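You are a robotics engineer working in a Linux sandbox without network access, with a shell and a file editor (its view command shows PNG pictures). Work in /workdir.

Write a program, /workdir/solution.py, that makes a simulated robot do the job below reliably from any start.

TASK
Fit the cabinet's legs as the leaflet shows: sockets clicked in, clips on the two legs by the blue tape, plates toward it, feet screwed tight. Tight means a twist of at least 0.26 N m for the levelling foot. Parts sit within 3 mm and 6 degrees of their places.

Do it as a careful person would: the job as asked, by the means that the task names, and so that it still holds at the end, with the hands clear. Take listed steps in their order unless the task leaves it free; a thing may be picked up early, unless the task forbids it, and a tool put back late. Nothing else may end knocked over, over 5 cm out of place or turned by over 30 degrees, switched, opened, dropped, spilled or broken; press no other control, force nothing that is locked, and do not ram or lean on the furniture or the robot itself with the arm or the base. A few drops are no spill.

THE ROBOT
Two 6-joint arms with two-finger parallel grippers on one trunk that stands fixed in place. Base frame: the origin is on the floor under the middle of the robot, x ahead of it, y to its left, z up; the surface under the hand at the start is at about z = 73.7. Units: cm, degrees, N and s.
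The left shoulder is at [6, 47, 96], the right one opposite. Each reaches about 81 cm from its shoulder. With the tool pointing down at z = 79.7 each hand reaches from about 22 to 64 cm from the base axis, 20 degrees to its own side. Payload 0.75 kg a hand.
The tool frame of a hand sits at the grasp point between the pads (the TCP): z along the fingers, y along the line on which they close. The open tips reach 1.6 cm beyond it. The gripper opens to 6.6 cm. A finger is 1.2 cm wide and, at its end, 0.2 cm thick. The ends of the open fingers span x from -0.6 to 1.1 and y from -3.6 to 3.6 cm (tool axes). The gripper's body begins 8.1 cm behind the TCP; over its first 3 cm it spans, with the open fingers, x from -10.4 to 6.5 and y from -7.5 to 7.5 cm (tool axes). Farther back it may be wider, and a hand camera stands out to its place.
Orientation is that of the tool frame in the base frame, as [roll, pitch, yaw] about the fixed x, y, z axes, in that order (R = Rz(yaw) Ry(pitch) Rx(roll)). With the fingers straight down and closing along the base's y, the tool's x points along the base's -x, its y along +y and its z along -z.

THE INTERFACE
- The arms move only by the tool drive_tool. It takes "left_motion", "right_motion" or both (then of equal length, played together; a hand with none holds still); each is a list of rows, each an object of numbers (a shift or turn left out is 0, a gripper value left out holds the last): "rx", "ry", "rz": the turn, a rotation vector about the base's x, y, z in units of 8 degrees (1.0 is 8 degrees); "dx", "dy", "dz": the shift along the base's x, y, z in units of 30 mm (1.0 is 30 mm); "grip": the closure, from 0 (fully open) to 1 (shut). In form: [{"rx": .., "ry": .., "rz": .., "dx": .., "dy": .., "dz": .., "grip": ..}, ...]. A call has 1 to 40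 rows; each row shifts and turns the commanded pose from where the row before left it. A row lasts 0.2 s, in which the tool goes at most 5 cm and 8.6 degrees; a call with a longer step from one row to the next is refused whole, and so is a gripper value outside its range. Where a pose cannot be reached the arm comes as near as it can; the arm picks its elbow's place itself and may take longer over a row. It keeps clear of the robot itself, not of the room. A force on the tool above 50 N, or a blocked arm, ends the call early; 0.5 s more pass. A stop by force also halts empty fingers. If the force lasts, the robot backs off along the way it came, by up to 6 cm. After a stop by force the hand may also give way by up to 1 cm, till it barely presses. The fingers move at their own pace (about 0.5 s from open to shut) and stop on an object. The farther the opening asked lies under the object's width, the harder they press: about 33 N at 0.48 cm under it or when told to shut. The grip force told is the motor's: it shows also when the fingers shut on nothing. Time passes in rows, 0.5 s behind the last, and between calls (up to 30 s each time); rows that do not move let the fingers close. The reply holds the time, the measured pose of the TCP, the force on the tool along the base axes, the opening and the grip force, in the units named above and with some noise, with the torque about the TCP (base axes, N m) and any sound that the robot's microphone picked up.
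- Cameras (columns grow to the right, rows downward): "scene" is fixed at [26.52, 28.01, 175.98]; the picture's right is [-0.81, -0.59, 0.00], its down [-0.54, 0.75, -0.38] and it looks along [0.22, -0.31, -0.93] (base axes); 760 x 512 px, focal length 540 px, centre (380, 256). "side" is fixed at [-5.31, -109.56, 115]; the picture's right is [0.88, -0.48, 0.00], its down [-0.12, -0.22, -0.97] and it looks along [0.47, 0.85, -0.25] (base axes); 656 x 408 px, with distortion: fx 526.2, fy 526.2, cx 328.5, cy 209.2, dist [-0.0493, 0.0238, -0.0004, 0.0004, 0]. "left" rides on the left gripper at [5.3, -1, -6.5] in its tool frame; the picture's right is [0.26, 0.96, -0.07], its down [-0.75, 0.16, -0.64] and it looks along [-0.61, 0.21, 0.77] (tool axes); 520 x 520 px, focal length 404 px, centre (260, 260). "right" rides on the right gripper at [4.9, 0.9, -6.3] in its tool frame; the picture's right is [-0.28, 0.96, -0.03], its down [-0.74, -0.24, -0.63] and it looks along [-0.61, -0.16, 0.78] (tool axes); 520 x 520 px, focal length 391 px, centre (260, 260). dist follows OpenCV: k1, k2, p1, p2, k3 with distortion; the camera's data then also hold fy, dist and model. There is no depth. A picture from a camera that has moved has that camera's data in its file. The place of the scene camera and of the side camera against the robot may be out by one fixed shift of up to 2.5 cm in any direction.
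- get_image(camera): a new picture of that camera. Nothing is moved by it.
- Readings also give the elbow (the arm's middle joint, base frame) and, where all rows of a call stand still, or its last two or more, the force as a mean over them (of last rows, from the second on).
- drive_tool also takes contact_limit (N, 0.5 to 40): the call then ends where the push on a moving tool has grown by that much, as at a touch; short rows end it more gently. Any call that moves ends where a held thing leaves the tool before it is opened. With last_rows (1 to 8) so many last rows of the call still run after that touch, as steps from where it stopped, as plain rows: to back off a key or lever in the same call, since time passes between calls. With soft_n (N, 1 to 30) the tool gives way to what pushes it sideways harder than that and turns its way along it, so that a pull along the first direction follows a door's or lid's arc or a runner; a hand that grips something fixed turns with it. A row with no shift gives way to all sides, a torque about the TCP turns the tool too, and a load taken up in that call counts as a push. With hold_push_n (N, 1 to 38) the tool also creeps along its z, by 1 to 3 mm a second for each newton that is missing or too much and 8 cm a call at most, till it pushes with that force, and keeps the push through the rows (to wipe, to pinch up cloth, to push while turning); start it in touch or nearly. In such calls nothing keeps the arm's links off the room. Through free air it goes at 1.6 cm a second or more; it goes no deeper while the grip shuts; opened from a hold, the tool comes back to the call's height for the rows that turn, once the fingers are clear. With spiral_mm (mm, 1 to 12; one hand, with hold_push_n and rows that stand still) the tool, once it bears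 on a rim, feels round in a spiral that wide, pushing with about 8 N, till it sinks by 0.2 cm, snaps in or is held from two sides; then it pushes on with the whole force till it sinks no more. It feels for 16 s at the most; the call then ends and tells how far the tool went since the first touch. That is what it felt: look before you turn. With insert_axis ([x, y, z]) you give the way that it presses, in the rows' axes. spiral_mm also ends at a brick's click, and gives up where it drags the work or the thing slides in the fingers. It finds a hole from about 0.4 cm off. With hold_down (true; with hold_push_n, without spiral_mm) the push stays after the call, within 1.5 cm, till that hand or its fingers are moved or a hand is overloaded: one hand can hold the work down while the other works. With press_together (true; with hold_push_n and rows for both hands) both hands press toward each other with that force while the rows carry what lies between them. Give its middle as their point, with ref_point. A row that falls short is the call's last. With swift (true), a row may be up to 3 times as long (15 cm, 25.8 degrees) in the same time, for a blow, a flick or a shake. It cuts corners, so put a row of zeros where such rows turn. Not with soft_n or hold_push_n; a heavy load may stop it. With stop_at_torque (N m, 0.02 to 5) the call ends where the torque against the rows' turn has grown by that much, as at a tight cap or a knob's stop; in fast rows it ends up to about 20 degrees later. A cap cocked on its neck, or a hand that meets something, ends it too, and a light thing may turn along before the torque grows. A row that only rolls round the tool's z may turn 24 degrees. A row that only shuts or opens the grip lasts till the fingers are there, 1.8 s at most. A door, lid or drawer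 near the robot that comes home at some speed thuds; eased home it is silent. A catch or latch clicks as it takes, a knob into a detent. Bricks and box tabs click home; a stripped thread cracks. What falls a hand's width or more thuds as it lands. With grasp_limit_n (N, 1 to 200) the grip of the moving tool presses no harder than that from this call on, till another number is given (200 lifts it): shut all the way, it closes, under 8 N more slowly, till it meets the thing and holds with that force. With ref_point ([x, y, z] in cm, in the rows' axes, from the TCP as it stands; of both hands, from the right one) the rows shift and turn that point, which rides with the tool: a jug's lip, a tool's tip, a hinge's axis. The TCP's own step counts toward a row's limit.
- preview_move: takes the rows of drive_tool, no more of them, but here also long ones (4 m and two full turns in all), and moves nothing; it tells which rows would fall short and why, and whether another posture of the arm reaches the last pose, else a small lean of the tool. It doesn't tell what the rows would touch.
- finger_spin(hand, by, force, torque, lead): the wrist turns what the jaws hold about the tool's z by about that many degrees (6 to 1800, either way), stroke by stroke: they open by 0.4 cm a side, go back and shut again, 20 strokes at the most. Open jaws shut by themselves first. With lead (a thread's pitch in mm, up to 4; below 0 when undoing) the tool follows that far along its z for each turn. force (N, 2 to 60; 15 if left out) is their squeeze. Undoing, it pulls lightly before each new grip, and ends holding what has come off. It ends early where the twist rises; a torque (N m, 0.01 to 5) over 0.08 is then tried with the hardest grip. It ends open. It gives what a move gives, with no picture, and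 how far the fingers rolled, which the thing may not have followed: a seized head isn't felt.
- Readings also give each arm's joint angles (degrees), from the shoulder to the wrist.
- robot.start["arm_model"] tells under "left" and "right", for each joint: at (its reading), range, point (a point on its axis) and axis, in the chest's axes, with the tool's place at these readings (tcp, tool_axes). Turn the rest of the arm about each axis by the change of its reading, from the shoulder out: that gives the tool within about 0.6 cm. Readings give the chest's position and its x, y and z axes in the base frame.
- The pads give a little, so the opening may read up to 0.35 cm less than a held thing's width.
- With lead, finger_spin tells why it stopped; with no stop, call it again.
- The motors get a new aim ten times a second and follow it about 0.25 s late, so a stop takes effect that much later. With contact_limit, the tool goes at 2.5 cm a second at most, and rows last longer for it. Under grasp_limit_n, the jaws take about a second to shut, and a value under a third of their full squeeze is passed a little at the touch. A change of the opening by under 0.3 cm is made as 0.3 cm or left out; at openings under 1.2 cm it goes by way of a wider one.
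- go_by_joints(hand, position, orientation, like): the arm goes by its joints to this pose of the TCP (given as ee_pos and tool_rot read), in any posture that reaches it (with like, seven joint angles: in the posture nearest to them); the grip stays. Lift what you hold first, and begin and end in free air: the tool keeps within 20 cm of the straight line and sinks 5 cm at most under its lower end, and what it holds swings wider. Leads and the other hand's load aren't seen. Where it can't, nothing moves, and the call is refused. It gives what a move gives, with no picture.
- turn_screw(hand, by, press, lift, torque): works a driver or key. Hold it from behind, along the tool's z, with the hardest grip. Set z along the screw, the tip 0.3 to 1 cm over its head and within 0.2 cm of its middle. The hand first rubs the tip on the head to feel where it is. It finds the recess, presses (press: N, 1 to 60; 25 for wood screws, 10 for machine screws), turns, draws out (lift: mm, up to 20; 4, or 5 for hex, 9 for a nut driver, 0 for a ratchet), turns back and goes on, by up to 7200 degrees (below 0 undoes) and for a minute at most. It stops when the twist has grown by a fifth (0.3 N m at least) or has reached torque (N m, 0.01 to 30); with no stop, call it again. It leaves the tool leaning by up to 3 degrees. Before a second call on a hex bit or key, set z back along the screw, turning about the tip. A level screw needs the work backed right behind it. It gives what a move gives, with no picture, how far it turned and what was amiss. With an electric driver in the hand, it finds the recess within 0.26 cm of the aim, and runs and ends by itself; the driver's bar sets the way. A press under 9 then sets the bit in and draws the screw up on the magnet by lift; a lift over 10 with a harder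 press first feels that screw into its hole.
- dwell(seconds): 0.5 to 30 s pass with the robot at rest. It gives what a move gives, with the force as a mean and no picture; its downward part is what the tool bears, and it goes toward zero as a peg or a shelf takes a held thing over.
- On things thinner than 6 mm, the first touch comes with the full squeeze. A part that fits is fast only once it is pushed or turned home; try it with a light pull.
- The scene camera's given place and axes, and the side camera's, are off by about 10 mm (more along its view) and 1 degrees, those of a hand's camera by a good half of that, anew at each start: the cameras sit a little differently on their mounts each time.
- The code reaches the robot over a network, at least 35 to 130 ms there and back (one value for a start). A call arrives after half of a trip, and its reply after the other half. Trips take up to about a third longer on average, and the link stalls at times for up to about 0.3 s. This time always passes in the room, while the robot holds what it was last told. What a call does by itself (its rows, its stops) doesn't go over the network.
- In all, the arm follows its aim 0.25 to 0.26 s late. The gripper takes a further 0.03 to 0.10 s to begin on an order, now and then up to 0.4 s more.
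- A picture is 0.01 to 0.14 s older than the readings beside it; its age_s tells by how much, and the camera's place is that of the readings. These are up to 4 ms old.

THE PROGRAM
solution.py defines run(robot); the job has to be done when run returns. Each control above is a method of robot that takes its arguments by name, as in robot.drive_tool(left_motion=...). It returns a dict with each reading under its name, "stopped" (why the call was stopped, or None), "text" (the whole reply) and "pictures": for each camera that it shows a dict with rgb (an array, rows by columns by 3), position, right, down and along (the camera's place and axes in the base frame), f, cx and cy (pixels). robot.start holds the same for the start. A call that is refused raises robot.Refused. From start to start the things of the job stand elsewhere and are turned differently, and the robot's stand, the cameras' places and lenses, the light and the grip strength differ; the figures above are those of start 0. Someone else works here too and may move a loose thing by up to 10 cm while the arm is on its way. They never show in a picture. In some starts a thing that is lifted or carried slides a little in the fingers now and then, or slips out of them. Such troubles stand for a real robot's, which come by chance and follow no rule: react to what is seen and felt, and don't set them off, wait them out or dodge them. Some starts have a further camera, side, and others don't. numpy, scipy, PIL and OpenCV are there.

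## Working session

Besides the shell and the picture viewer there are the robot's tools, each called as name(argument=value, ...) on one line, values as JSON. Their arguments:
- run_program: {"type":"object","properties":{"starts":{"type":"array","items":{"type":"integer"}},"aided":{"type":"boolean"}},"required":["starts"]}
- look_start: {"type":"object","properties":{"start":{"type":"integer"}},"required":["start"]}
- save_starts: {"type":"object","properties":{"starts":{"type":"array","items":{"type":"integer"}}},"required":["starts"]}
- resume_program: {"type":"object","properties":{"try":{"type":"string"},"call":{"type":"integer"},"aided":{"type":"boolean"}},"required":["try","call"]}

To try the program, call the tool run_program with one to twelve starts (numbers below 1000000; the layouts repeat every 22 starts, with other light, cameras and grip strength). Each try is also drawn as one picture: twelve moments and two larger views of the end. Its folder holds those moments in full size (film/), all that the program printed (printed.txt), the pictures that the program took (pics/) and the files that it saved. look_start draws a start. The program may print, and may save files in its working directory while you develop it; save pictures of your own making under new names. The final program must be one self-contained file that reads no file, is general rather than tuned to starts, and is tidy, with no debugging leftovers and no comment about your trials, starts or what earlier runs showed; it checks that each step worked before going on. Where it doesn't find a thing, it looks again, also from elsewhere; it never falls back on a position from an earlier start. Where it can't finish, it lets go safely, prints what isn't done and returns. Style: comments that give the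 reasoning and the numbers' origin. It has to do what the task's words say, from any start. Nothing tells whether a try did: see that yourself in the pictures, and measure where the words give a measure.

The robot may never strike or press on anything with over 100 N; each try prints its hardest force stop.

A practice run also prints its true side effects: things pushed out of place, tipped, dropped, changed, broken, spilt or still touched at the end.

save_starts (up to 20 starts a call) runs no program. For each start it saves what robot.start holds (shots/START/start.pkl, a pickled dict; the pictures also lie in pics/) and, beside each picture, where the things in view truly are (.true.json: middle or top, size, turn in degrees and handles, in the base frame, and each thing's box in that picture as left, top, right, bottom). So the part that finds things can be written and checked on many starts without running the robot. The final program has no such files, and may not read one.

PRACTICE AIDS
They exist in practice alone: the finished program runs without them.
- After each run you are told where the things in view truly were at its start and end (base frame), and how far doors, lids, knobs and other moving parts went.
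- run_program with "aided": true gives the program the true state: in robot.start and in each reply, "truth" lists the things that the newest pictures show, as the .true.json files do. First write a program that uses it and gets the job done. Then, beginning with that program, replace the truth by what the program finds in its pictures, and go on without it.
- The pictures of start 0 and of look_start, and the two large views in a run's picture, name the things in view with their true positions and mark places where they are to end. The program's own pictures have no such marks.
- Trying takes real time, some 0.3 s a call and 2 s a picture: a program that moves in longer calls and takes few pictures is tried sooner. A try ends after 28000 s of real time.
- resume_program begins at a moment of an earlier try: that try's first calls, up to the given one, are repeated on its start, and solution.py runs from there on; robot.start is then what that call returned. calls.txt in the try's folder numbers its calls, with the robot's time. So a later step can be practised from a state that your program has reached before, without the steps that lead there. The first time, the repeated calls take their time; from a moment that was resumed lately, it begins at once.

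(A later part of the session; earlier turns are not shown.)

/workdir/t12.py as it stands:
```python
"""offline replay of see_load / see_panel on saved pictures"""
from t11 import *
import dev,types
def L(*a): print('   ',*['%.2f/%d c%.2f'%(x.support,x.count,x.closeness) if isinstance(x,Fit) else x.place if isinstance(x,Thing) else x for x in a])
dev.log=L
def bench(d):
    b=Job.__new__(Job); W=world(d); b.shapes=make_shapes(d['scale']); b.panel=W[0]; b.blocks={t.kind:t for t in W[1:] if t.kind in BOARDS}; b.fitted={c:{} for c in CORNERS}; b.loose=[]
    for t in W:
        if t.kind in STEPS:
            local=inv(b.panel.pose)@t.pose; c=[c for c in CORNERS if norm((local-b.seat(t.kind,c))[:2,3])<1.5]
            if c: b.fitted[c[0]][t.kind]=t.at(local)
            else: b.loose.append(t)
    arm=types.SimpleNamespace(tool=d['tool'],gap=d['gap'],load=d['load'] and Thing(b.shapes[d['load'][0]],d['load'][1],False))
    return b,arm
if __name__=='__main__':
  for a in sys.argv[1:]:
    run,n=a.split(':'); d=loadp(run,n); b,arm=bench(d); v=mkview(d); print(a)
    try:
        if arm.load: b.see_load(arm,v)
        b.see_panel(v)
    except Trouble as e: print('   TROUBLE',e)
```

```bash
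cd /workdir && cat src/30_shapes.py src/45_finding.py src/50_calibration.py
```

```text
# ---------------------------------------------------------------------------
# The things. Sizes were measured in pictures, for a panel 38 cm long; the whole kit is
# larger or smaller by one common scale, which calibration finds.
# ---------------------------------------------------------------------------

# How a face differs from what lies round it, as weights of red, green and blue.
DARK, PALE, WOOD, BLUE = range(4)
TINTS = np.array([[-0.33, -0.34, -0.33], [-0.6, 0.0, 1.6], [1.5, 0.0, -0.5], [-1.0, 0.0, 1.0]], np.float32)


def disc(radius, z, x=0.0, y=0.0, count=48):
    angles = np.arange(count) * 2 * np.pi / count
    return np.c_[x + radius * np.cos(angles), y + radius * np.sin(angles), np.full(count, z)]


def oblong(x0, x1, y0, y1, z):
    return np.array([[x0, y0, z], [x1, y0, z], [x1, y1, z], [x0, y1, z]], float)


def prism(face, height):
    return np.vstack([face, face + UP * height])


def drum(radius, z0, z1, bevel):
    return np.vstack([prism(disc(radius - bevel, z0), z1 - z0), prism(disc(radius, z0 + bevel), z1 - z0 - 2 * bevel)])


def fluted(points):
    """Points of the foot's head, moved in or out to lie on its 16 flutes."""
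    wave = 0.024 * np.cos(16 * np.arctan2(points[:, 1], points[:, 0])) * (points[:, 2] > -0.01)
    return points * (1 + wave[:, None] * [1, 1, 0])


def along(corners, step, lengths=None, closed=True):
    """Evenly spread points on a polygon, and its direction at each."""
    ends = np.roll(corners, -1, axis=0)
    lengths = norm(ends - corners, axis=1) if lengths is None else lengths
    marks = np.r_[0, np.cumsum(lengths if closed else lengths[:-1])]
    count = max(int(marks[-1] / step), 1)
    places = np.interp((np.arange(count) + 0.5) / count * marks[-1], marks, np.arange(len(marks)))
    i = np.minimum(places.astype(int), len(corners) - 1)
    return corners[i] + (ends - corners)[i] * (places - i)[:, None], unit((ends - corners)[i])


class Shape:
    """A kind of thing. Its origin is the middle of the face that it rests on when fitted, z is up.

    solids and stems are convex; stems (pegs, tenon, stud) are hidden while the thing sits in a hole.
    marks are edges on upward faces: (points, directions, tint), with the tinted side on their left."""

    def __init__(self, name, scale, tint, solids=(), stems=(), marks=(), waist=0.0, period=None):
        self.name, self.scale, self.tint = name, scale, tint
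        self.solids, self.stems = [s * scale for s in solids], [s * scale for s in stems]
        self.marks = [(points * scale, ways, shade) for points, ways, shade in marks]
        self.waist = waist * scale  # its width where the fingers take it
        self.period = period  # the turn after which it looks the same; None if it is round
        corners = np.vstack(self.solids + self.stems + [np.zeros(3)])
        self.height, self.stem = corners[:, 2].max(), -corners[:, 2].min()
        self.radius = norm(corners[:, :2], axis=1).max()


PANEL = np.array([19.0, 14.5, 1.8])  # half length, half depth, thickness; the tape is at -y
CORNERS = {"front left": (-13.5, -9.0, 0), "front right": (13.5, -9.0, 0),
           "back left": (-13.5, 9.0, 0), "back right": (13.5, 9.0, 0)}
PEG_OFFSET = 1.6
FLUTE_TURNS = (-7.5, 0.0, 7.5)  # from one of these a fit finds the turn of a foot's flutes
TAPE_EDGE = -12.9
BOARDS = {"panel": PANEL, "socket block": np.array([8.5, 8.0, 1.8]), "leg block": np.array([8.0, 15.5, 2.2])}
HOMES = {"socket": "socket block", "leg": "leg block", "foot": "leg block"}  # the pegs lie along their block's x
# The tilts about its x at which a part can rest, by its shape: upright, on stem and rim, on its side, on its top.
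RESTS = {"socket": (0, 28, 105, 180), "leg": (0, 90, 180), "clip": (0,), "foot": (0, 52, 90, 180)}


def make_shapes(scale):
    x, y, _ = PANEL
    rim = np.array([[x, TAPE_EDGE, 0], [x, y, 0], [-x, y, 0], [-x, TAPE_EDGE, 0]])
    tape = np.array([[x, TAPE_EDGE, 0.04], [-x, TAPE_EDGE, 0.04]])
    holes = [(*along(disc(0.5, 0, cx + side * PEG_OFFSET, cy), 0.2), DARK)
             for cx, cy, _ in CORNERS.values() for side in (-1, 1)]
    plate = np.array([[-0.9, -2.53, 1.72], [-2.19, -2.53, 1.72], [-2.19, -2.92, 1.72]])
    plate = np.vstack([plate, plate[::-1] * [-1, 1, 1]])
    shapes = [
        Shape("panel", scale, WOOD, period=360,
              marks=[(*along(rim, 0.5, closed=False), WOOD), (*along(tape, 0.5, closed=False), BLUE)] + holes),
        Shape("print", scale, DARK, solids=[oblong(-5.8, 5.8, -9.6, -7.0, 0), oblong(-1.2, 1.2, -12.3, -9.6, 0)]),
        Shape("socket", scale, DARK, waist=4.2, period=180,
              solids=[drum(2.7, 0, 0.38, 0.04), drum(2.09, 0.3, 2.7, 0.08)],
              stems=[prism(disc(0.43, -1.2, side * PEG_OFFSET, count=16), 1.2) for side in (-1, 1)],
              marks=[(*along(oblong(-1.025, 1.025, -1.025, 1.025, 2.7), 0.2), DARK)]),
        Shape("leg", scale, DARK, waist=3.2, period=90,
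              solids=[drum(1.6, 0, 7.5, 0.09)],
              stems=[prism(oblong(-0.935, 0.935, -0.935, 0.935, -1.8), 1.8)],
              marks=[(*along(disc(1.105, 7.39), 0.25), DARK)]),
        Shape("clip", scale, PALE, waist=4.15, period=360,  # ring, plate (at -y, as the panel's tape), neck
              solids=[drum(2.1, 0, 1.85, 0.1), prism(oblong(-2.19, 2.19, -2.9, -2.53, 0.02), 1.7),
                      prism(oblong(-0.81, 0.81, -2.6, -1.9, 0.07), 1.71)],
              marks=[(*along(disc(1.81, 1.81)[::-1], 0.25), PALE),
                     (*along(np.roll(disc(2.075, 1.79), 8, axis=0)[:41], 0.3, closed=False), PALE),
                     (*along(plate, 0.45, closed=False), PALE)]),
        Shape("foot", scale, PALE, waist=4.75,
              solids=[drum(2.33, 0, 1.6, 0.07)],
              stems=[drum(1.0, -1.8, 0, 0.1)],
              marks=[(*along(disc(2.33, 1.55), 0.17), PALE)])]
    shapes += [Shape(name, scale, WOOD, period=180, marks=[(*along(slab(np.eye(4), *BOARDS[name][:2]), 0.5), WOOD)])
               for name in set(HOMES.values())]
    return {shape.name: shape for shape in shapes}


def slab(pose, half_length, half_depth):
    """The corners of a board's top."""
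    return carry(pose, oblong(-half_length, half_length, -half_depth, half_depth, 0))


class Thing:
    """A shape at a pose. It is sunk while its stem is in a hole."""

    def __init__(self, shape, pose, sunk=True):
        self.shape, self.pose, self.sunk = shape, pose, sunk

    def at(self, pose):
        return Thing(self.shape, pose, self.sunk)

    @property
    def kind(self):
        return self.shape.name

    @property
    def place(self):
        return self.pose[:3, 3]

    @property
    def solids(self):
        return self.shape.solids + ([] if self.sunk else self.shape.stems)

    @property
    def bodies(self):
        return [carry(self.pose, solid) for solid in self.solids]

    @property
    def top(self):
        return carry(self.pose, UP * self.shape.height)

    @property
    def middle(self):
        return (self.place + self.top) / 2

    @property
    def fallen(self):
        return tilt_of(self.pose) > 15

    def clearance(self, points):
        """How far points stay from this part, taken as a drum."""
        x, y, z = carry(inv(self.pose), points).T
        return np.max([np.hypot(x, y) - self.shape.radius, z - self.shape.height, -z], axis=0)

    def outside(self, points):
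        """How far points lie outside this board, seen from above; below 0 over it."""
        return (np.abs(carry(inv(self.pose), points)[..., :2]) - BOARDS[self.kind][:2] * self.shape.scale).max(axis=-1)


def bodies_of(things):
    return [body for thing in things for body in thing.bodies]


def near_any(thing, others, distance=3.5):
    return any(norm((other.middle - thing.middle)[:2]) < distance for other in others)


# ---------------------------------------------------------------------------
# Finding things
# ---------------------------------------------------------------------------

TABLE_GUESS = 73.7  # from the robot's description; it only aims the first looks
WORK_AREA = (24.0, 82.0)  # in x: from the robot's own stand to the end of its reach
LEVEL_DOUBT = (1.0, 1.0, 0.06, 0.7, 0.7, 15.0)  # of a thing that rests on a known level
FALLEN_DOUBT = (1.0, 1.0, 1.5, 1.5, 1.5, 15.0)  # and of one that may be on the table or on a board


def likeness(view, thing):
    """The score of a thing's edges, or 0 if its colour is wrong for its kind."""
    points, ways, _, outer = outline(view, thing, 2.0)
    pixels, normals = view.lay(carry(thing.pose, points[outer]), ways[outer] @ thing.pose[:3, :3].T)
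    hidden, pixel = view.mask(view.cover), view.pixel_size(thing.place)
    shown = ~view.read(hidden, pixels)
    if shown.sum() < 12:
        return 0.0
    around = np.median(view.read(view.sharp, (pixels - normals * (2 + 0.2 / pixel))[shown]), axis=0)
    if thing.shape.tint == DARK:
        inside = view.read(view.sharp, (pixels + normals * 0.6 / pixel)[shown]).mean(axis=1)
        right = np.median(inside) < 0.8 * np.median(view.rgb[~hidden]) if thing.fallen else np.percentile(inside, 80) < 0.8 * around.mean()
    else:
        ring = carry(thing.pose, disc(1.9, thing.shape.height))
        right = np.median(view.read(view.rgb, view.project(ring))[:, 2]) > 0.75 * np.median(view.rgb[::8, ::8, 2])
    return float(scores(view, thing, np.zeros((1, 3)), blur_for(pixel), hidden)[0]) * right


def spot(view, thing, radius, count=3, others=(), doubt=LEVEL_DOUBT):
    """Things of this kind and tilt, on this level, within about radius: (likeness, fit), the best first."""
    hidden, pixel = view.mask(view.cover), view.pixel_size(thing.place)
    blur, tile = blur_for(pixel), min(radius, max(3.0, 30 * pixel))
    # An outline changes with the side that it is seen from, so it is drawn anew for each tile.
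    tiles = [thing.at(shifted(thing.pose, middle)) for middle in grid(radius + tile - 0.01, 2 * tile)]
    tiles = [t for t in tiles if WORK_AREA[0] - tile < t.place[0] < WORK_AREA[1] + tile
             and np.all(np.abs(view.project(t.middle) - view.centre) < view.size / 2 + 2 * tile / pixel)]
    turns = {"socket": range(-45, 45, 9), "clip": range(0, 360, 8), "foot": range(0, 22, 3)}.get(thing.kind, [0])
    if thing.fallen:
        tiles, turns = [t.at(turned(t.pose, t.middle, yaw)) for t in tiles for yaw in range(0, 360, 6)], [0]
    found = []
    for pose in peaks(view, tiles, grid(tile + blur * pixel, 1.2 * blur * pixel), blur, hidden, count):
        middle = thing.at(pose).middle
        guesses = [thing.at(turned(pose, middle, turn)) for turn in turns]
        pose = (peaks(view, guesses, grid(0.3, 0.1), blur, hidden, 1) or [pose])[0]
        fit = Fit(view, thing.at(pose), doubt, (10, 6, 4, 3) if pixel < 0.1 else (3, 2, 2),
                  [other for other in others if norm(other.place - pose[:3, 3]) > 3], frame(pose[:3, 3]))
        if fit.support > 0.55 and WORK_AREA[0] < fit.thing.place[0] < WORK_AREA[1]:
            found.append((likeness(view, fit.thing), fit))
    return sorted((pair for pair in found if pair[0] > 0.0), key=lambda pair: -pair[0])


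def quarter_turns(seen, known):
    """A socket's square hole leaves a quarter turn open; this is the turn that brings it nearest to the known."""
    turn = yaw_of(known.pose) - yaw_of(seen.pose)
    return turn - wrap(turn, 90)


def tenon_turn(view, leg, others):
    """The turn of a held leg at which its tenon best covers what is dark beyond the leg's rim.

    Often only one corner of it shows, or nothing; so a turn has to be earned, by 1 pixel in 4 degrees."""
    turns = np.arange(-45, 45, 1.5)
    free = ~view.mask(view.cover + leg.bodies[:1] + bodies_of(others), 1)
    tenons = [view.mask([carry(spun(leg.pose, turn), leg.shape.stems[0])], 0) & free for turn in turns]
    around = view.mask([carry(leg.pose, disc(2.2, -leg.shape.stem))]) & free
    brightness = view.rgb.mean(axis=2)
    darkness = np.clip(4.5 - 6 * brightness / np.percentile(np.r_[brightness[around], BLACK], 75), -1, 1)
    return turns[np.argmax([darkness[tenon].sum() for tenon in tenons] - np.abs(turns) / 4)]


def find_panel(view, panel, radius, turn, doubt, others=()):
    """The best fit of the panel if it may be radius and turn away from its pose."""
    hidden = view.mask(view.cover + bodies_of(others))
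    guesses = [panel.at(turned(panel.pose, panel.place, angle)) for angle in np.arange(-turn, turn + 0.1, 3.0)]
    fits = [Fit(view, panel.at(pose), doubt, (26, 18, 12, 8, 5, 3, 3), others)
            for pose in peaks(view, guesses, grid(radius, 0.5), 5.0, hidden, 8) + [panel.pose]]
    return max(fits, key=lambda fit: (fit.support - 0.5) * fit.count)


def panel_by_its_tape(view):
    """The panel's rough pose and scale in the scene picture, or None. Each blue patch is tried as its tape."""
    level = TABLE_GUESS + PANEL[2]
    blueness = view.sharp @ TINTS[BLUE] / (view.sharp.mean(axis=2) + BLACK)
    _, labels, stats, _ = cv2.connectedComponentsWithStats((blueness > np.median(blueness) + 0.25).astype(np.uint8))
    shape, hidden, fits = make_shapes(1.0)["panel"], view.mask(view.cover), []
    eye = view.pose[:3, 3]
    for label in np.argsort(-stats[1:, cv2.CC_STAT_AREA])[:5] + 1:
        patch = view.on_level(np.argwhere(labels == label)[:, ::-1], level)
        middle = patch.mean(axis=0)
        yaw = heading(np.linalg.svd(patch - middle, full_matrices=False)[2][0])
        # A larger panel looks as a nearer one does.
        guesses = [Thing(shape, upright(eye + (middle - eye) / scale, yaw + turn) @ frame([0, PANEL[1] - 0.8, 0]))
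                   for scale in np.arange(0.86, 1.15, 0.02) for turn in (-2, 0, 2, 178, 180, 182)]
        slides = np.arange(-15, 15.1, 0.5)[:, None] * toward(yaw)  # a part of the tape may be hidden
        fits += [Fit(view, Thing(shape, pose), (3, 3, 5, 0.7, 0.7, 3), (6, 4, 3, 2))
                 for pose in peaks(view, guesses, slides, 2.0, hidden, 1)]
    best = max(fits, key=lambda fit: fit.support * fit.count, default=None)
    if best is None or best.support < 0.55:
        return None
    scale = (eye[2] - level) / (eye[2] - best.pose[2, 3])
    return upright(eye + (best.thing.place - eye) * scale, yaw_of(best.pose)), scale


def table_edge(view, level, panel):
    """The table's near edge, as a frame whose x points onto the table.

    It is the first long straight edge with plain table behind it; floor boards run the same way,
    but show nearer. If there is none, the edge is taken to be right at the panel."""
    corners = slab(panel.pose, *PANEL[:2] * panel.shape.scale)
    lengthwise = np.arange(-40, 40.1, 0.5)[:, None] * [0, 1, 0]
    logs, hidden, lines = np.log(view.sharp + BLACK), view.mask([corners], 4), []
    for yaw in np.arange(-16, 16.1, 0.4):
        ahead = (corners @ toward(yaw)).min() - np.arange(-2.4, 20, 0.2)
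        pixels = view.project((lengthwise + ahead[:, None, None] * [1, 0, 0]) @ rot_z(yaw).T + UP * level)
        colours = cv2.remap(logs, *pixels.astype(np.float32).transpose(2, 0, 1), cv2.INTER_LINEAR)
        steps = np.minimum(np.abs(colours[2:] - colours[:-2]).max(axis=2) / 0.12, 1) ** 2
        plain = (1 - steps) * ~view.read(hidden, pixels[1:-1])
        shares = (steps[8:] * plain[4:-4] * plain[2:-6] * plain[:-8]).mean(axis=1)
        lines += [(share, place, yaw) for share, place in zip(shares, ahead[9:]) if share > 0.3]
    if not lines:
        return upright([corners[:, 0].min(), 0, level], 0)
    clearest = max(lines)[0]
    farthest = max(place for share, place, _ in lines if share > 0.7 * clearest)
    _, place, yaw = max(line for line in lines if line[1] > farthest - 1.0)
    return upright(toward(yaw) * place + UP * level, yaw)


def find_block(view, block, parts, others):
    """The wooden block that these parts stand in, or that was last seen at this pose; or None."""
    hidden = view.mask(view.cover + bodies_of(others))
    poses = [block.pose]
    if parts:
        middle = [*np.median([part.place[:2] for part in parts], axis=0), block.place[2]]
        guesses = [block.at(upright(middle, yaw)) for yaw in range(0, 180, 4)]
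        for radius in (2, 13):  # a full block has its parts evenly round its middle
            poses += peaks(view, guesses, grid(radius, 0.6), 2.0, hidden, 3)
    # The socket block is only 1 cm longer than wide, so the quarter turn is tried again at full sharpness.
    blocks = [Fit(view, block.at(turned(pose, pose[:3, 3], turn)), (1, 1, 0.1, 0.1, 0.1, 4), (4, 3, 2, 2), others).thing
              for pose in poses for turn in (0, 90)]
    marks = [scores(view, block, np.zeros((1, 3)), 1.0, hidden)[0] for block in blocks]
    filled = [np.mean([block.outside(part.place) < -2 for part in parts] or 0) for block in blocks]
    best = int(np.argmax(np.add(marks, np.multiply(filled, 0.3))))
    log("  block", block.kind, marks[best], filled[best])  #DEV
    return blocks[best] if marks[best] + 0.3 * filled[best] > 0.5 else None


# ---------------------------------------------------------------------------
# Calibration. The hands truly lie degrees from where they are read, and the parts have under 1 mm
# of play. So each hand looks at the panel from many sides, and one fit finds the arms' errors,
# the panel's pose and the scale of the kit.
# ---------------------------------------------------------------------------

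# The spread of an arm's errors: six joint zeros, the camera's seat, the arm's base (shift, turn).
ARM_DOUBT = np.array([1, 1, 1, 3, 3, 2] + [0.5] * 3 + [0.6] * 3 + [0.5] * 3 + [0.8] * 3)
# Each look: the point of the panel (toward the arm's side, toward the back), the hand's turn from
# outward, its lean, the camera's distance. Wide turns and leans tell the wrist's errors apart.
LOOKS = [(2, 0, 0, 0, 42), (8, -2, 0, 0, 30), (9, 0, 60, 0, 28), (9, -4, 130, 0, 26), (9, 0, -60, 0, 28),
         (9, -4, -130, 0, 26), (10, -6, 0, -12, 24), (0, 0, 0, 30, 34), (9, 4, 35, 25, 28), (9, 4, -35, 25, 28)]


def look_pose(arm, panel, look):
    across, back, turn, lean, distance = look
    target = carry(panel.pose, [-np.sign(arm.shoulder[1]) * across, back, 0])
    pose = arm.looking(leaning(arm.outward(target) + turn, lean), target, distance)
    pose[2, 3] = max(pose[2, 3], panel.place[2] + 16)  # over the legs in their block, whatever the errors
    while arm.slack(pose) < 1.5:
        pose = shifted(pose, -0.5 * toward(arm.outward(pose[:3, 3])))
    return pose


class Calibration:
    def __init__(self, arms, pose, scale):
        self.arms, self.sights = arms, []
        self.first = np.r_[np.zeros(36), pose[:3, 3], yaw_of(pose), scale]
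        self.doubt = np.r_[ARM_DOUBT, ARM_DOUBT, 4, 4, 2, 3, 0.03]
        self.values = self.first

    @property
    def panel(self):
        return Thing(make_shapes(self.values[40])["panel"], upright(self.values[36:39], self.values[39]))

    def add(self, arm, view, fit):
        """Takes in a sight of the panel, as sure as its fit, but no surer than an arm repeats itself."""
        spread = inv(fit.weight + 0.01 * np.eye(6)) + np.diag([0.03] * 3 + [0.05] * 3) ** 2
        self.sights.append((arm, arm.q, inv(view.pose) @ fit.pose, fit.thing.shape.scale,
                            np.linalg.cholesky(inv(spread)).T))
        self.values = least_squares(self.misses, self.values, x_scale=self.doubt, loss="soft_l1", f_scale=3.0,
                                    max_nfev=12).x
        self.misses(self.values)

    def misses(self, values):
        """Sets the arms to these values and tells how badly the sights then agree."""
        for arm, errors in zip(self.arms, values[:36].reshape(2, 18)):
            arm.zero, arm.mount = errors[:6], arm.bracket @ from_six(errors[6:12])
            arm.base = frame(arm.shoulder) @ from_six(errors[12:]) @ frame(-arm.shoulder)
        panel, misses = upright(values[36:39], values[39]), [(values - self.first) / self.doubt]
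        for arm, q, seen, scale, weight in self.sights:
            seen = frame(seen[:3, 3] * values[40] / scale, seen[:3, :3])
            misses.append(weight @ to_six(inv(arm.base @ arm.forward(q + arm.zero) @ arm.mount @ seen) @ panel))
        return np.concatenate(misses)
```

```bash
cd /workdir && cat src/40_vision.py
```

```text
# ---------------------------------------------------------------------------
# Vision: a thing's expected edges are laid on the picture and moved until they fit.
# Only steps of colour count, relative to the brightness, so light and colour cast don't matter.
# ---------------------------------------------------------------------------

BLACK = 14.0  # grey levels added to the brightness, so that the grain of dark areas isn't taken for edges


def finger_bodies(tool, gap, margin):
    """Wedges round the two fingers, as far back as a hand camera sees them."""
    inner = gap / 2 - margin
    wedge = np.vstack([oblong(-0.6 - margin, 0.8 + margin, inner, gap / 2 + 0.3 + margin, 1.8 + margin),
                       oblong(-2.0 - margin, 2.0 + margin, inner + 0.3, gap / 2 + 4.0 + margin, -5.6)])
    return [carry(tool, wedge * [1, side, 1]) for side in (-1, 1)]


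class View:
    """A picture, the pose of its camera, and the bodies (fingers, load) that hide a part of it."""

    def __init__(self, picture, pose, cover=()):
        self.rgb = np.asarray(picture["rgb"], np.float32)
        self.sharp = cv2.GaussianBlur(self.rgb, (0, 0), 0.8)
        self.focal, self.centre = picture["f"], np.array([picture["cx"], picture["cy"]]) - 0.5
        self.size = np.array(self.rgb.shape[1::-1])
        self.pose, self.cover, self.fields = pose, list(cover), {}

    def project(self, points):
        seen = (points - self.pose[:3, 3]) @ self.pose[:3, :3]
        return seen[..., :2] / np.maximum(seen[..., 2:], 0.3) * self.focal + self.centre

    def on_level(self, pixels, z):
        rays = np.c_[(pixels - self.centre) / self.focal, np.ones(len(pixels))] @ self.pose[:3, :3].T
        return self.pose[:3, 3] + rays * ((z - self.pose[2, 3]) / rays[:, 2:])

    def pixel_size(self, point):
        return norm(point - self.pose[:3, 3]) / self.focal

    def lay(self, points, ways):
        """The pixels of edge points, and the unit normals there toward the tinted side."""
        pixels = self.project(points)
        way = unit(self.project(points + 0.01 * ways) - pixels)
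        return pixels, np.stack([way[..., 1], -way[..., 0]], axis=-1)

    def mask(self, bodies, margin=2):
        mask = np.zeros(self.rgb.shape[:2], np.uint8)
        for body in bodies:
            if ((body - self.pose[:3, 3]) @ self.pose[:3, 2]).max() > 1:
                hull = cv2.convexHull(np.round(self.project(body)).astype(np.int32))
                cv2.fillConvexPoly(mask, hull, 1)
                cv2.polylines(mask, [hull], True, 1, 2 * margin)
        mask[:3] = mask[-3:] = mask[:, :3] = mask[:, -3:] = 1
        return mask > 0

    def read(self, image, pixels):
        index = np.clip(np.round(pixels), 0, self.size - 1).astype(int)
        return image[index[..., 1], index[..., 0]]

    def field(self, blur):
        """For each pixel and tint, the way in which that tint grows; of length near 1 at any clear edge."""
        if blur not in self.fields:
            soft = cv2.GaussianBlur(self.rgb, (0, 0), blur)
            slopes = np.stack(np.gradient(soft @ TINTS.T, axis=(1, 0)), axis=-1)
            slopes *= (blur / (soft.mean(axis=2) + BLACK))[..., None, None]
            self.fields[blur] = slopes / np.sqrt((slopes ** 2).sum(axis=-1, keepdims=True) + 0.08 ** 2)
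        return self.fields[blur]


def outline(view, thing, step=4.0):
    """The edges that a thing shows to a view: points and directions in its own frame, tints,
    and whether each is on the silhouette (the others are marks)."""
    points, ways, tints, outer = [], [], [], []
    images = [view.project(body).astype(np.float32) for body in thing.bodies]
    orders = [cv2.convexHull(image, clockwise=True, returnPoints=False)[:, 0] for image in images]
    hulls = [image[order] for image, order in zip(images, orders)]
    for i, (solid, order) in enumerate(zip(thing.solids, orders)):
        lengths = norm(np.roll(hulls[i], -1, axis=0) - hulls[i], axis=1)
        spots, directions = along(solid[order], max(step, lengths.sum() / 120), lengths)
        free = np.array([all(cv2.pointPolygonTest(hull, tuple(pixel), True) < -0.7 for hull in hulls[:i] + hulls[i + 1:])
                         for pixel in view.project(carry(thing.pose, spots))])
        points.append(spots[free]), ways.append(directions[free])
        tints += [thing.shape.tint] * free.sum()
        outer += [True] * free.sum()
    eye = carry(inv(thing.pose), view.pose[:3, 3])
    for spots, directions, tint in thing.shape.marks:
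        free = unit(eye - spots)[:, 2] > 0.15  # a face seen flatter than 9 degrees shows no marks
        points.append(spots[free]), ways.append(directions[free])
        tints += [tint] * free.sum()
        outer += [False] * free.sum()
    points, ways = np.vstack(points), np.vstack(ways)
    if thing.kind == "foot" and view.pixel_size(thing.place) < 0.07:  # from farther off it looks round
        points, ways = fluted(points), unit(fluted(points + 0.01 * ways) - fluted(points))
    return points, ways, np.array(tints, int), np.array(outer, bool)


def scores(view, thing, shifts, blur, hidden):
    """How well the thing's edges agree with the picture, from -1 to 1, after each of many small shifts."""
    points, ways, tints, outer = outline(view, thing, 2.0)
    some = np.flatnonzero(~outer | (tints == DARK) | outer.all())  # the shaded sides of pale things hardly show
    some = some[np.linspace(0, len(some) - 1, min(len(some), 50 if thing.solids else 200)).astype(int)]
    points = carry(thing.pose, points[some])
    normals = view.lay(points, ways[some] @ thing.pose[:3, :3].T)[1]
    x, y, z = (np.add.outer(shifts @ axis, (points - view.pose[:3, 3]) @ axis) for axis in view.pose[:3, :3].T)
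    z = view.focal / np.maximum(z, 0.3)
    columns = np.clip(x * z + (view.centre[0] + 0.5), 0, view.size[0] - 1).astype(int)
    rows = np.clip(y * z + (view.centre[1] + 0.5), 0, view.size[1] - 1).astype(int)
    shown = ~hidden[rows, columns]
    agreement = np.einsum("spc,pc,sp->sp", view.field(blur)[rows, columns, tints[some]], normals, shown)
    if thing.fallen:  # with its sheen, it may be paler than its own shadow
        agreement = np.maximum(agreement, -0.7 * agreement)
    return agreement.sum(axis=1) / np.maximum(shown.sum(axis=1), 0.6 * len(some) + 1)


def edge_offsets(view, pixels, normals, tints, reach, either_way):
    """How far along each normal the picture's edge lies, and whether there is one."""
    steps = np.arange(-reach - 1, reach + 1.1, 0.5)
    line = (pixels[:, None] + steps[None, :, None] * normals[:, None]).astype(np.float32)
    colours = cv2.remap(view.sharp, line[..., 0], line[..., 1], cv2.INTER_CUBIC, borderMode=cv2.BORDER_REPLICATE)
    change = colours[:, 2:] - colours[:, :-2]
    slope = np.einsum("psc,pc->ps", change, TINTS[tints])
    slope = np.where(either_way[:, None], np.maximum(slope, 0.7 * np.abs(change).mean(axis=2)), slope)
    before, here, after = slope[:, :-2], slope[:, 1:-1], slope[:, 2:]
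    strength = here / (colours[:, 2:-2].mean(axis=2) + BLACK) * ((here >= before) & (here >= after) & (here > 1.2))
    best = (np.sqrt(strength) * np.exp(-0.7 * (steps[2:-2] / reach) ** 2)).argmax(axis=1)
    pick = np.arange(len(best)), best
    bend = np.minimum(before[pick] - 2 * here[pick] + after[pick], -1e-6)
    return steps[2:-2][best] + 0.25 * (before[pick] - after[pick]) / bend, strength[pick] > 0.018


class Fit:
    """The pose at which a thing's edges lie best on the picture.

    doubt is how far the guess may be off along and about the axes of the frame `about` (by default
    the thing's own). Afterwards, support is the share of its visible edge that the picture confirms,
    closeness a finer measure of the same, and weight the inverse covariance of the pose in that frame."""

    def __init__(self, view, thing, doubt, reaches=(10, 6, 4, 3, 3), others=(), about=None):
        self.thing, self.weight = thing.at(thing.pose), np.zeros((6, 6))
        about = thing.pose if about is None else about
        seat, firmness = inv(thing.pose) @ about, np.diag(1 / np.array(doubt, float) ** 2)
        eye = view.pose[:3, 3]
        # Other things spoil a silhouette even from behind, but they hide marks only if they are higher.
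        top = thing.place[2] + thing.shape.height
        bodies = bodies_of(others)
        hidden = view.mask(view.cover + [body for body in bodies if body[:, 2].max() > top + 0.2], 3)
        spoilt = view.mask(view.cover + bodies, 3)
        for reach in reaches:
            pose = self.thing.pose
            local, ways, tints, outer = outline(view, self.thing)
            pixels, normals = view.lay(carry(pose, local), ways @ pose[:3, :3].T)
            shown = ~np.where(outer, view.read(spoilt, pixels), view.read(hidden, pixels))
            # What lies behind a pale thing's outline, or behind the far rim of its top, may be paler still.
            far = (np.cross(ways, UP) * (local - carry(inv(pose), eye))).sum(axis=1) > 0
            either = (outer | far) & (tints == PALE) | thing.fallen
            local, tints, either, pixels, normals = (a[shown] for a in (local, tints, either, pixels, normals))
            self.support, self.closeness, self.count = 0.0, 0.0, len(local)
            if self.count < 12:
                return
            offsets, found = edge_offsets(view, pixels, normals, tints, reach, either)
            for _ in range(4):
                here, points = self.thing.pose @ seat, carry(self.thing.pose, local)
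                misses = ((view.project(points) - pixels) * normals).sum(axis=1) - offsets
                seen = (points - eye) @ view.pose[:3, :3]
                pull = np.c_[normals, -(normals * seen[:, :2]).sum(axis=1) / seen[:, 2]] * view.focal / seen[:, 2:]
                pull = pull @ view.pose[:3, :3].T
                rates = np.c_[pull @ here[:3, :3], np.radians(np.cross(points - here[:3, 3], pull) @ here[:3, :3])]
                trust = found / (1 + (misses / (reach / 4)) ** 2) ** 2
                self.weight = rates.T @ (rates * trust[:, None])
                step = np.linalg.solve(self.weight + firmness,
                                       rates.T @ (trust * misses) + firmness @ to_six(inv(about) @ here))
                self.thing.pose = here @ from_six(-step) @ inv(seat)
            self.support = float(np.mean(found & (np.abs(misses) < 1.3)))
            self.closeness = float(np.mean(found / (1 + (misses / 0.7) ** 2)))
            self.debug = pixels, normals, offsets, found, misses, local  #DEV

    @property
    def pose(self):
        return self.thing.pose


def blur_for(pixel_size):
    """About 1.5 mm, in pixels: the search's step, and enough to smooth a knurl."""
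    return 1.0 if pixel_size > 0.1 else 2.0 if pixel_size > 0.055 else 3.5


def grid(radius, step):
    ticks = np.arange(-np.floor(radius / step), np.floor(radius / step) + 1) * step
    return np.stack(np.meshgrid(ticks, ticks, 0.0), axis=-1).reshape(-1, 3)


def peaks(view, guesses, shifts, blur, hidden, count):
    """The best few poses, at least 2 cm apart, among all the guesses with all the shifts."""
    found = []
    for guess in guesses:
        marks = scores(view, guess, shifts, blur, hidden)
        for _ in range(min(count, 3)):
            best = marks.argmax()
            found.append((marks[best], shifted(guess.pose, shifts[best])))
            marks[norm(shifts - shifts[best], axis=1) < 2.0] = -1
    poses = []
    for mark, pose in sorted(found, key=lambda pair: -pair[0]):
        if mark > 0 and len(poses) < count and all(norm(pose[:3, 3] - other[:3, 3]) > 2.0 for other in poses):
            poses.append(pose)
    return poses
```

```bash
cd /workdir && cp -r src /tmp/src_025 && cat /tmp/m3.py | head -40; cat /tmp/m.py | head -40; cat t17.py; cat lg.sh
```

```text
import sys; sys.path.insert(0,'/workdir')
from t13 import *
# plans all hand-overs without moving
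for s in map(int,sys.argv[1:]):
    t0=time.time(); j=layout(s); O=[]
    def pick(arm,part,goal=None,later=0.):
        c,g=j.best_grasp(arm,part,goal,later)
        if np.isinf(c): raise Trouble('no grasp '+part.kind)
        j.loose.remove(part); arm.load=Thing(part.shape,inv(g)@part.pose,False); O.append('%s%s%.0f/%.0f'%(part.kind[0],arm.side[0].upper(),180-tilt_of(g),c))
    def set_down(arm,stands):
        c,tool=j.best_stand(arm,arm.load,stands)
        if np.isinf(c): raise Trouble('no stand')
        h=tool@arm.load.pose; p=j.standing(arm.load.kind,h[:3,3],yaw_of(h)); j.loose.append(p); arm.load=None; O.append('>'); return p
    j.pick=pick; j.set_down=set_down
    for n,(k,c) in enumerate(PLAN):
        if n==2: j.note_panel(j.near_pose())
        try: j.fetch(k,c)
        except Trouble as e: O.append('!!'+str(e))
        j.fitted[c][k]=Thing(j.shapes[k],j.seat(k,c)); j.arms[0].load=j.arms[1].load=None
    print(s,' '.join(O).replace(' > ','>'),'%.0fs'%(time.time()-t0),flush=True)
import sys; sys.path.insert(0,'/workdir')
from t13 import *
for s in range(22):
    t0=time.time(); j=layout(s); H=j.home; g=j.near_pose(); j.loose=[]; j.note_panel(g)
    for k,c in PLAN: j.fitted[c][k]=Thing(j.shapes[k],j.seat(k,c))
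    j.survey=lambda:0; O=[]
    class Done(Exception): pass
    def lg(*a):
        if a[0]=='  shove': O.append('%d:%.0f%s%s'%(a[1],a[2],a[3][0],a[4])); raise Done
    dev.log=lg; sh=j.shove
    def shove(a,l):
        try: sh(a,l)
        except Done: j.note_panel(j.panel.pose@frame(toward(a)*l))
    j.shove=shove
    try: j.put_back()
    except Trouble as e: O.append(str(e))
    for c in FRONT:
        try: O.append('clip lean %.0f'%(180-tilt_of(j.second_grasp(j.arm_for(c),"clip",c)[1])))
        except Trouble as e: O.append(str(e))
    print('%2d'%s,'%.1f'%j.stretch(g),to_six(inv(H)@j.panel.pose)[[0,1,5]].round(),*O,'%.0fs'%(time.time()-t0))
    if any('edge' in o for o in O):
        R=inv(j.panel.pose); print('     near',to_six(inv(g)@H)[[0,1]].round(1),'in',j.inside_edge(j.panel.pose[None],slab(np.eye(4),*PANEL[:2]*j.scale)),{n:round(j.panel.outside(along(slab(b.pose,*BOARDS[n][:2]*j.scale),.5)[0]).min(),1) for n,b in j.blocks.items()},j.panel.place)
"""sight on saved pictures: RUN:n:kind:radius"""
from t12 import *
def L2(*a): print('     ',*['%.2f'%x.support if isinstance(x,Fit) else '%.2f'%x if isinstance(x,float) else '%s|'%x for x in a[1:]])
dev.log=L2
def tryall(run,n,kind,radius):
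    d=loadp(run,n); b,arm=bench(d); v=mkview(d); g=min([p for p in b.loose if p.kind==kind],key=lambda p:norm(v.project(p.middle)-[260,130]))
    T=min([t for t in d['truth'] if KIND.get(t['name'])==kind],key=lambda t:norm(t['centre']-g.middle)); t0=time.time()
    t=b.sight(v,g,radius,.55 if radius<2 else .85)
    print(run[-6:],n,kind,'true',T['tilt'],t and '%.0f d%.1f'%(tilt_of(t.pose),norm(carry(t.pose,UP*(t.shape.height-t.shape.stem)/2)-T['centre'])),'%.0fs'%(time.time()-t0))
if __name__=='__main__':
    for a in sys.argv[1:]:
        run,n,kind,r=a.split(':'); tryall(run,n,kind,float(r))
#!/bin/bash
# lg.sh run from_pattern count
f=$(ls -d runs/$1* | head -1)/log.txt
grep -A${3:-30} -m1 -- "$2" $f | grep -v '  block \|survey' | sed 's/ goal az.*ln [0-9]*//; s/ sl [0-9.-]*//' | cut -c1-${4:-150}
```

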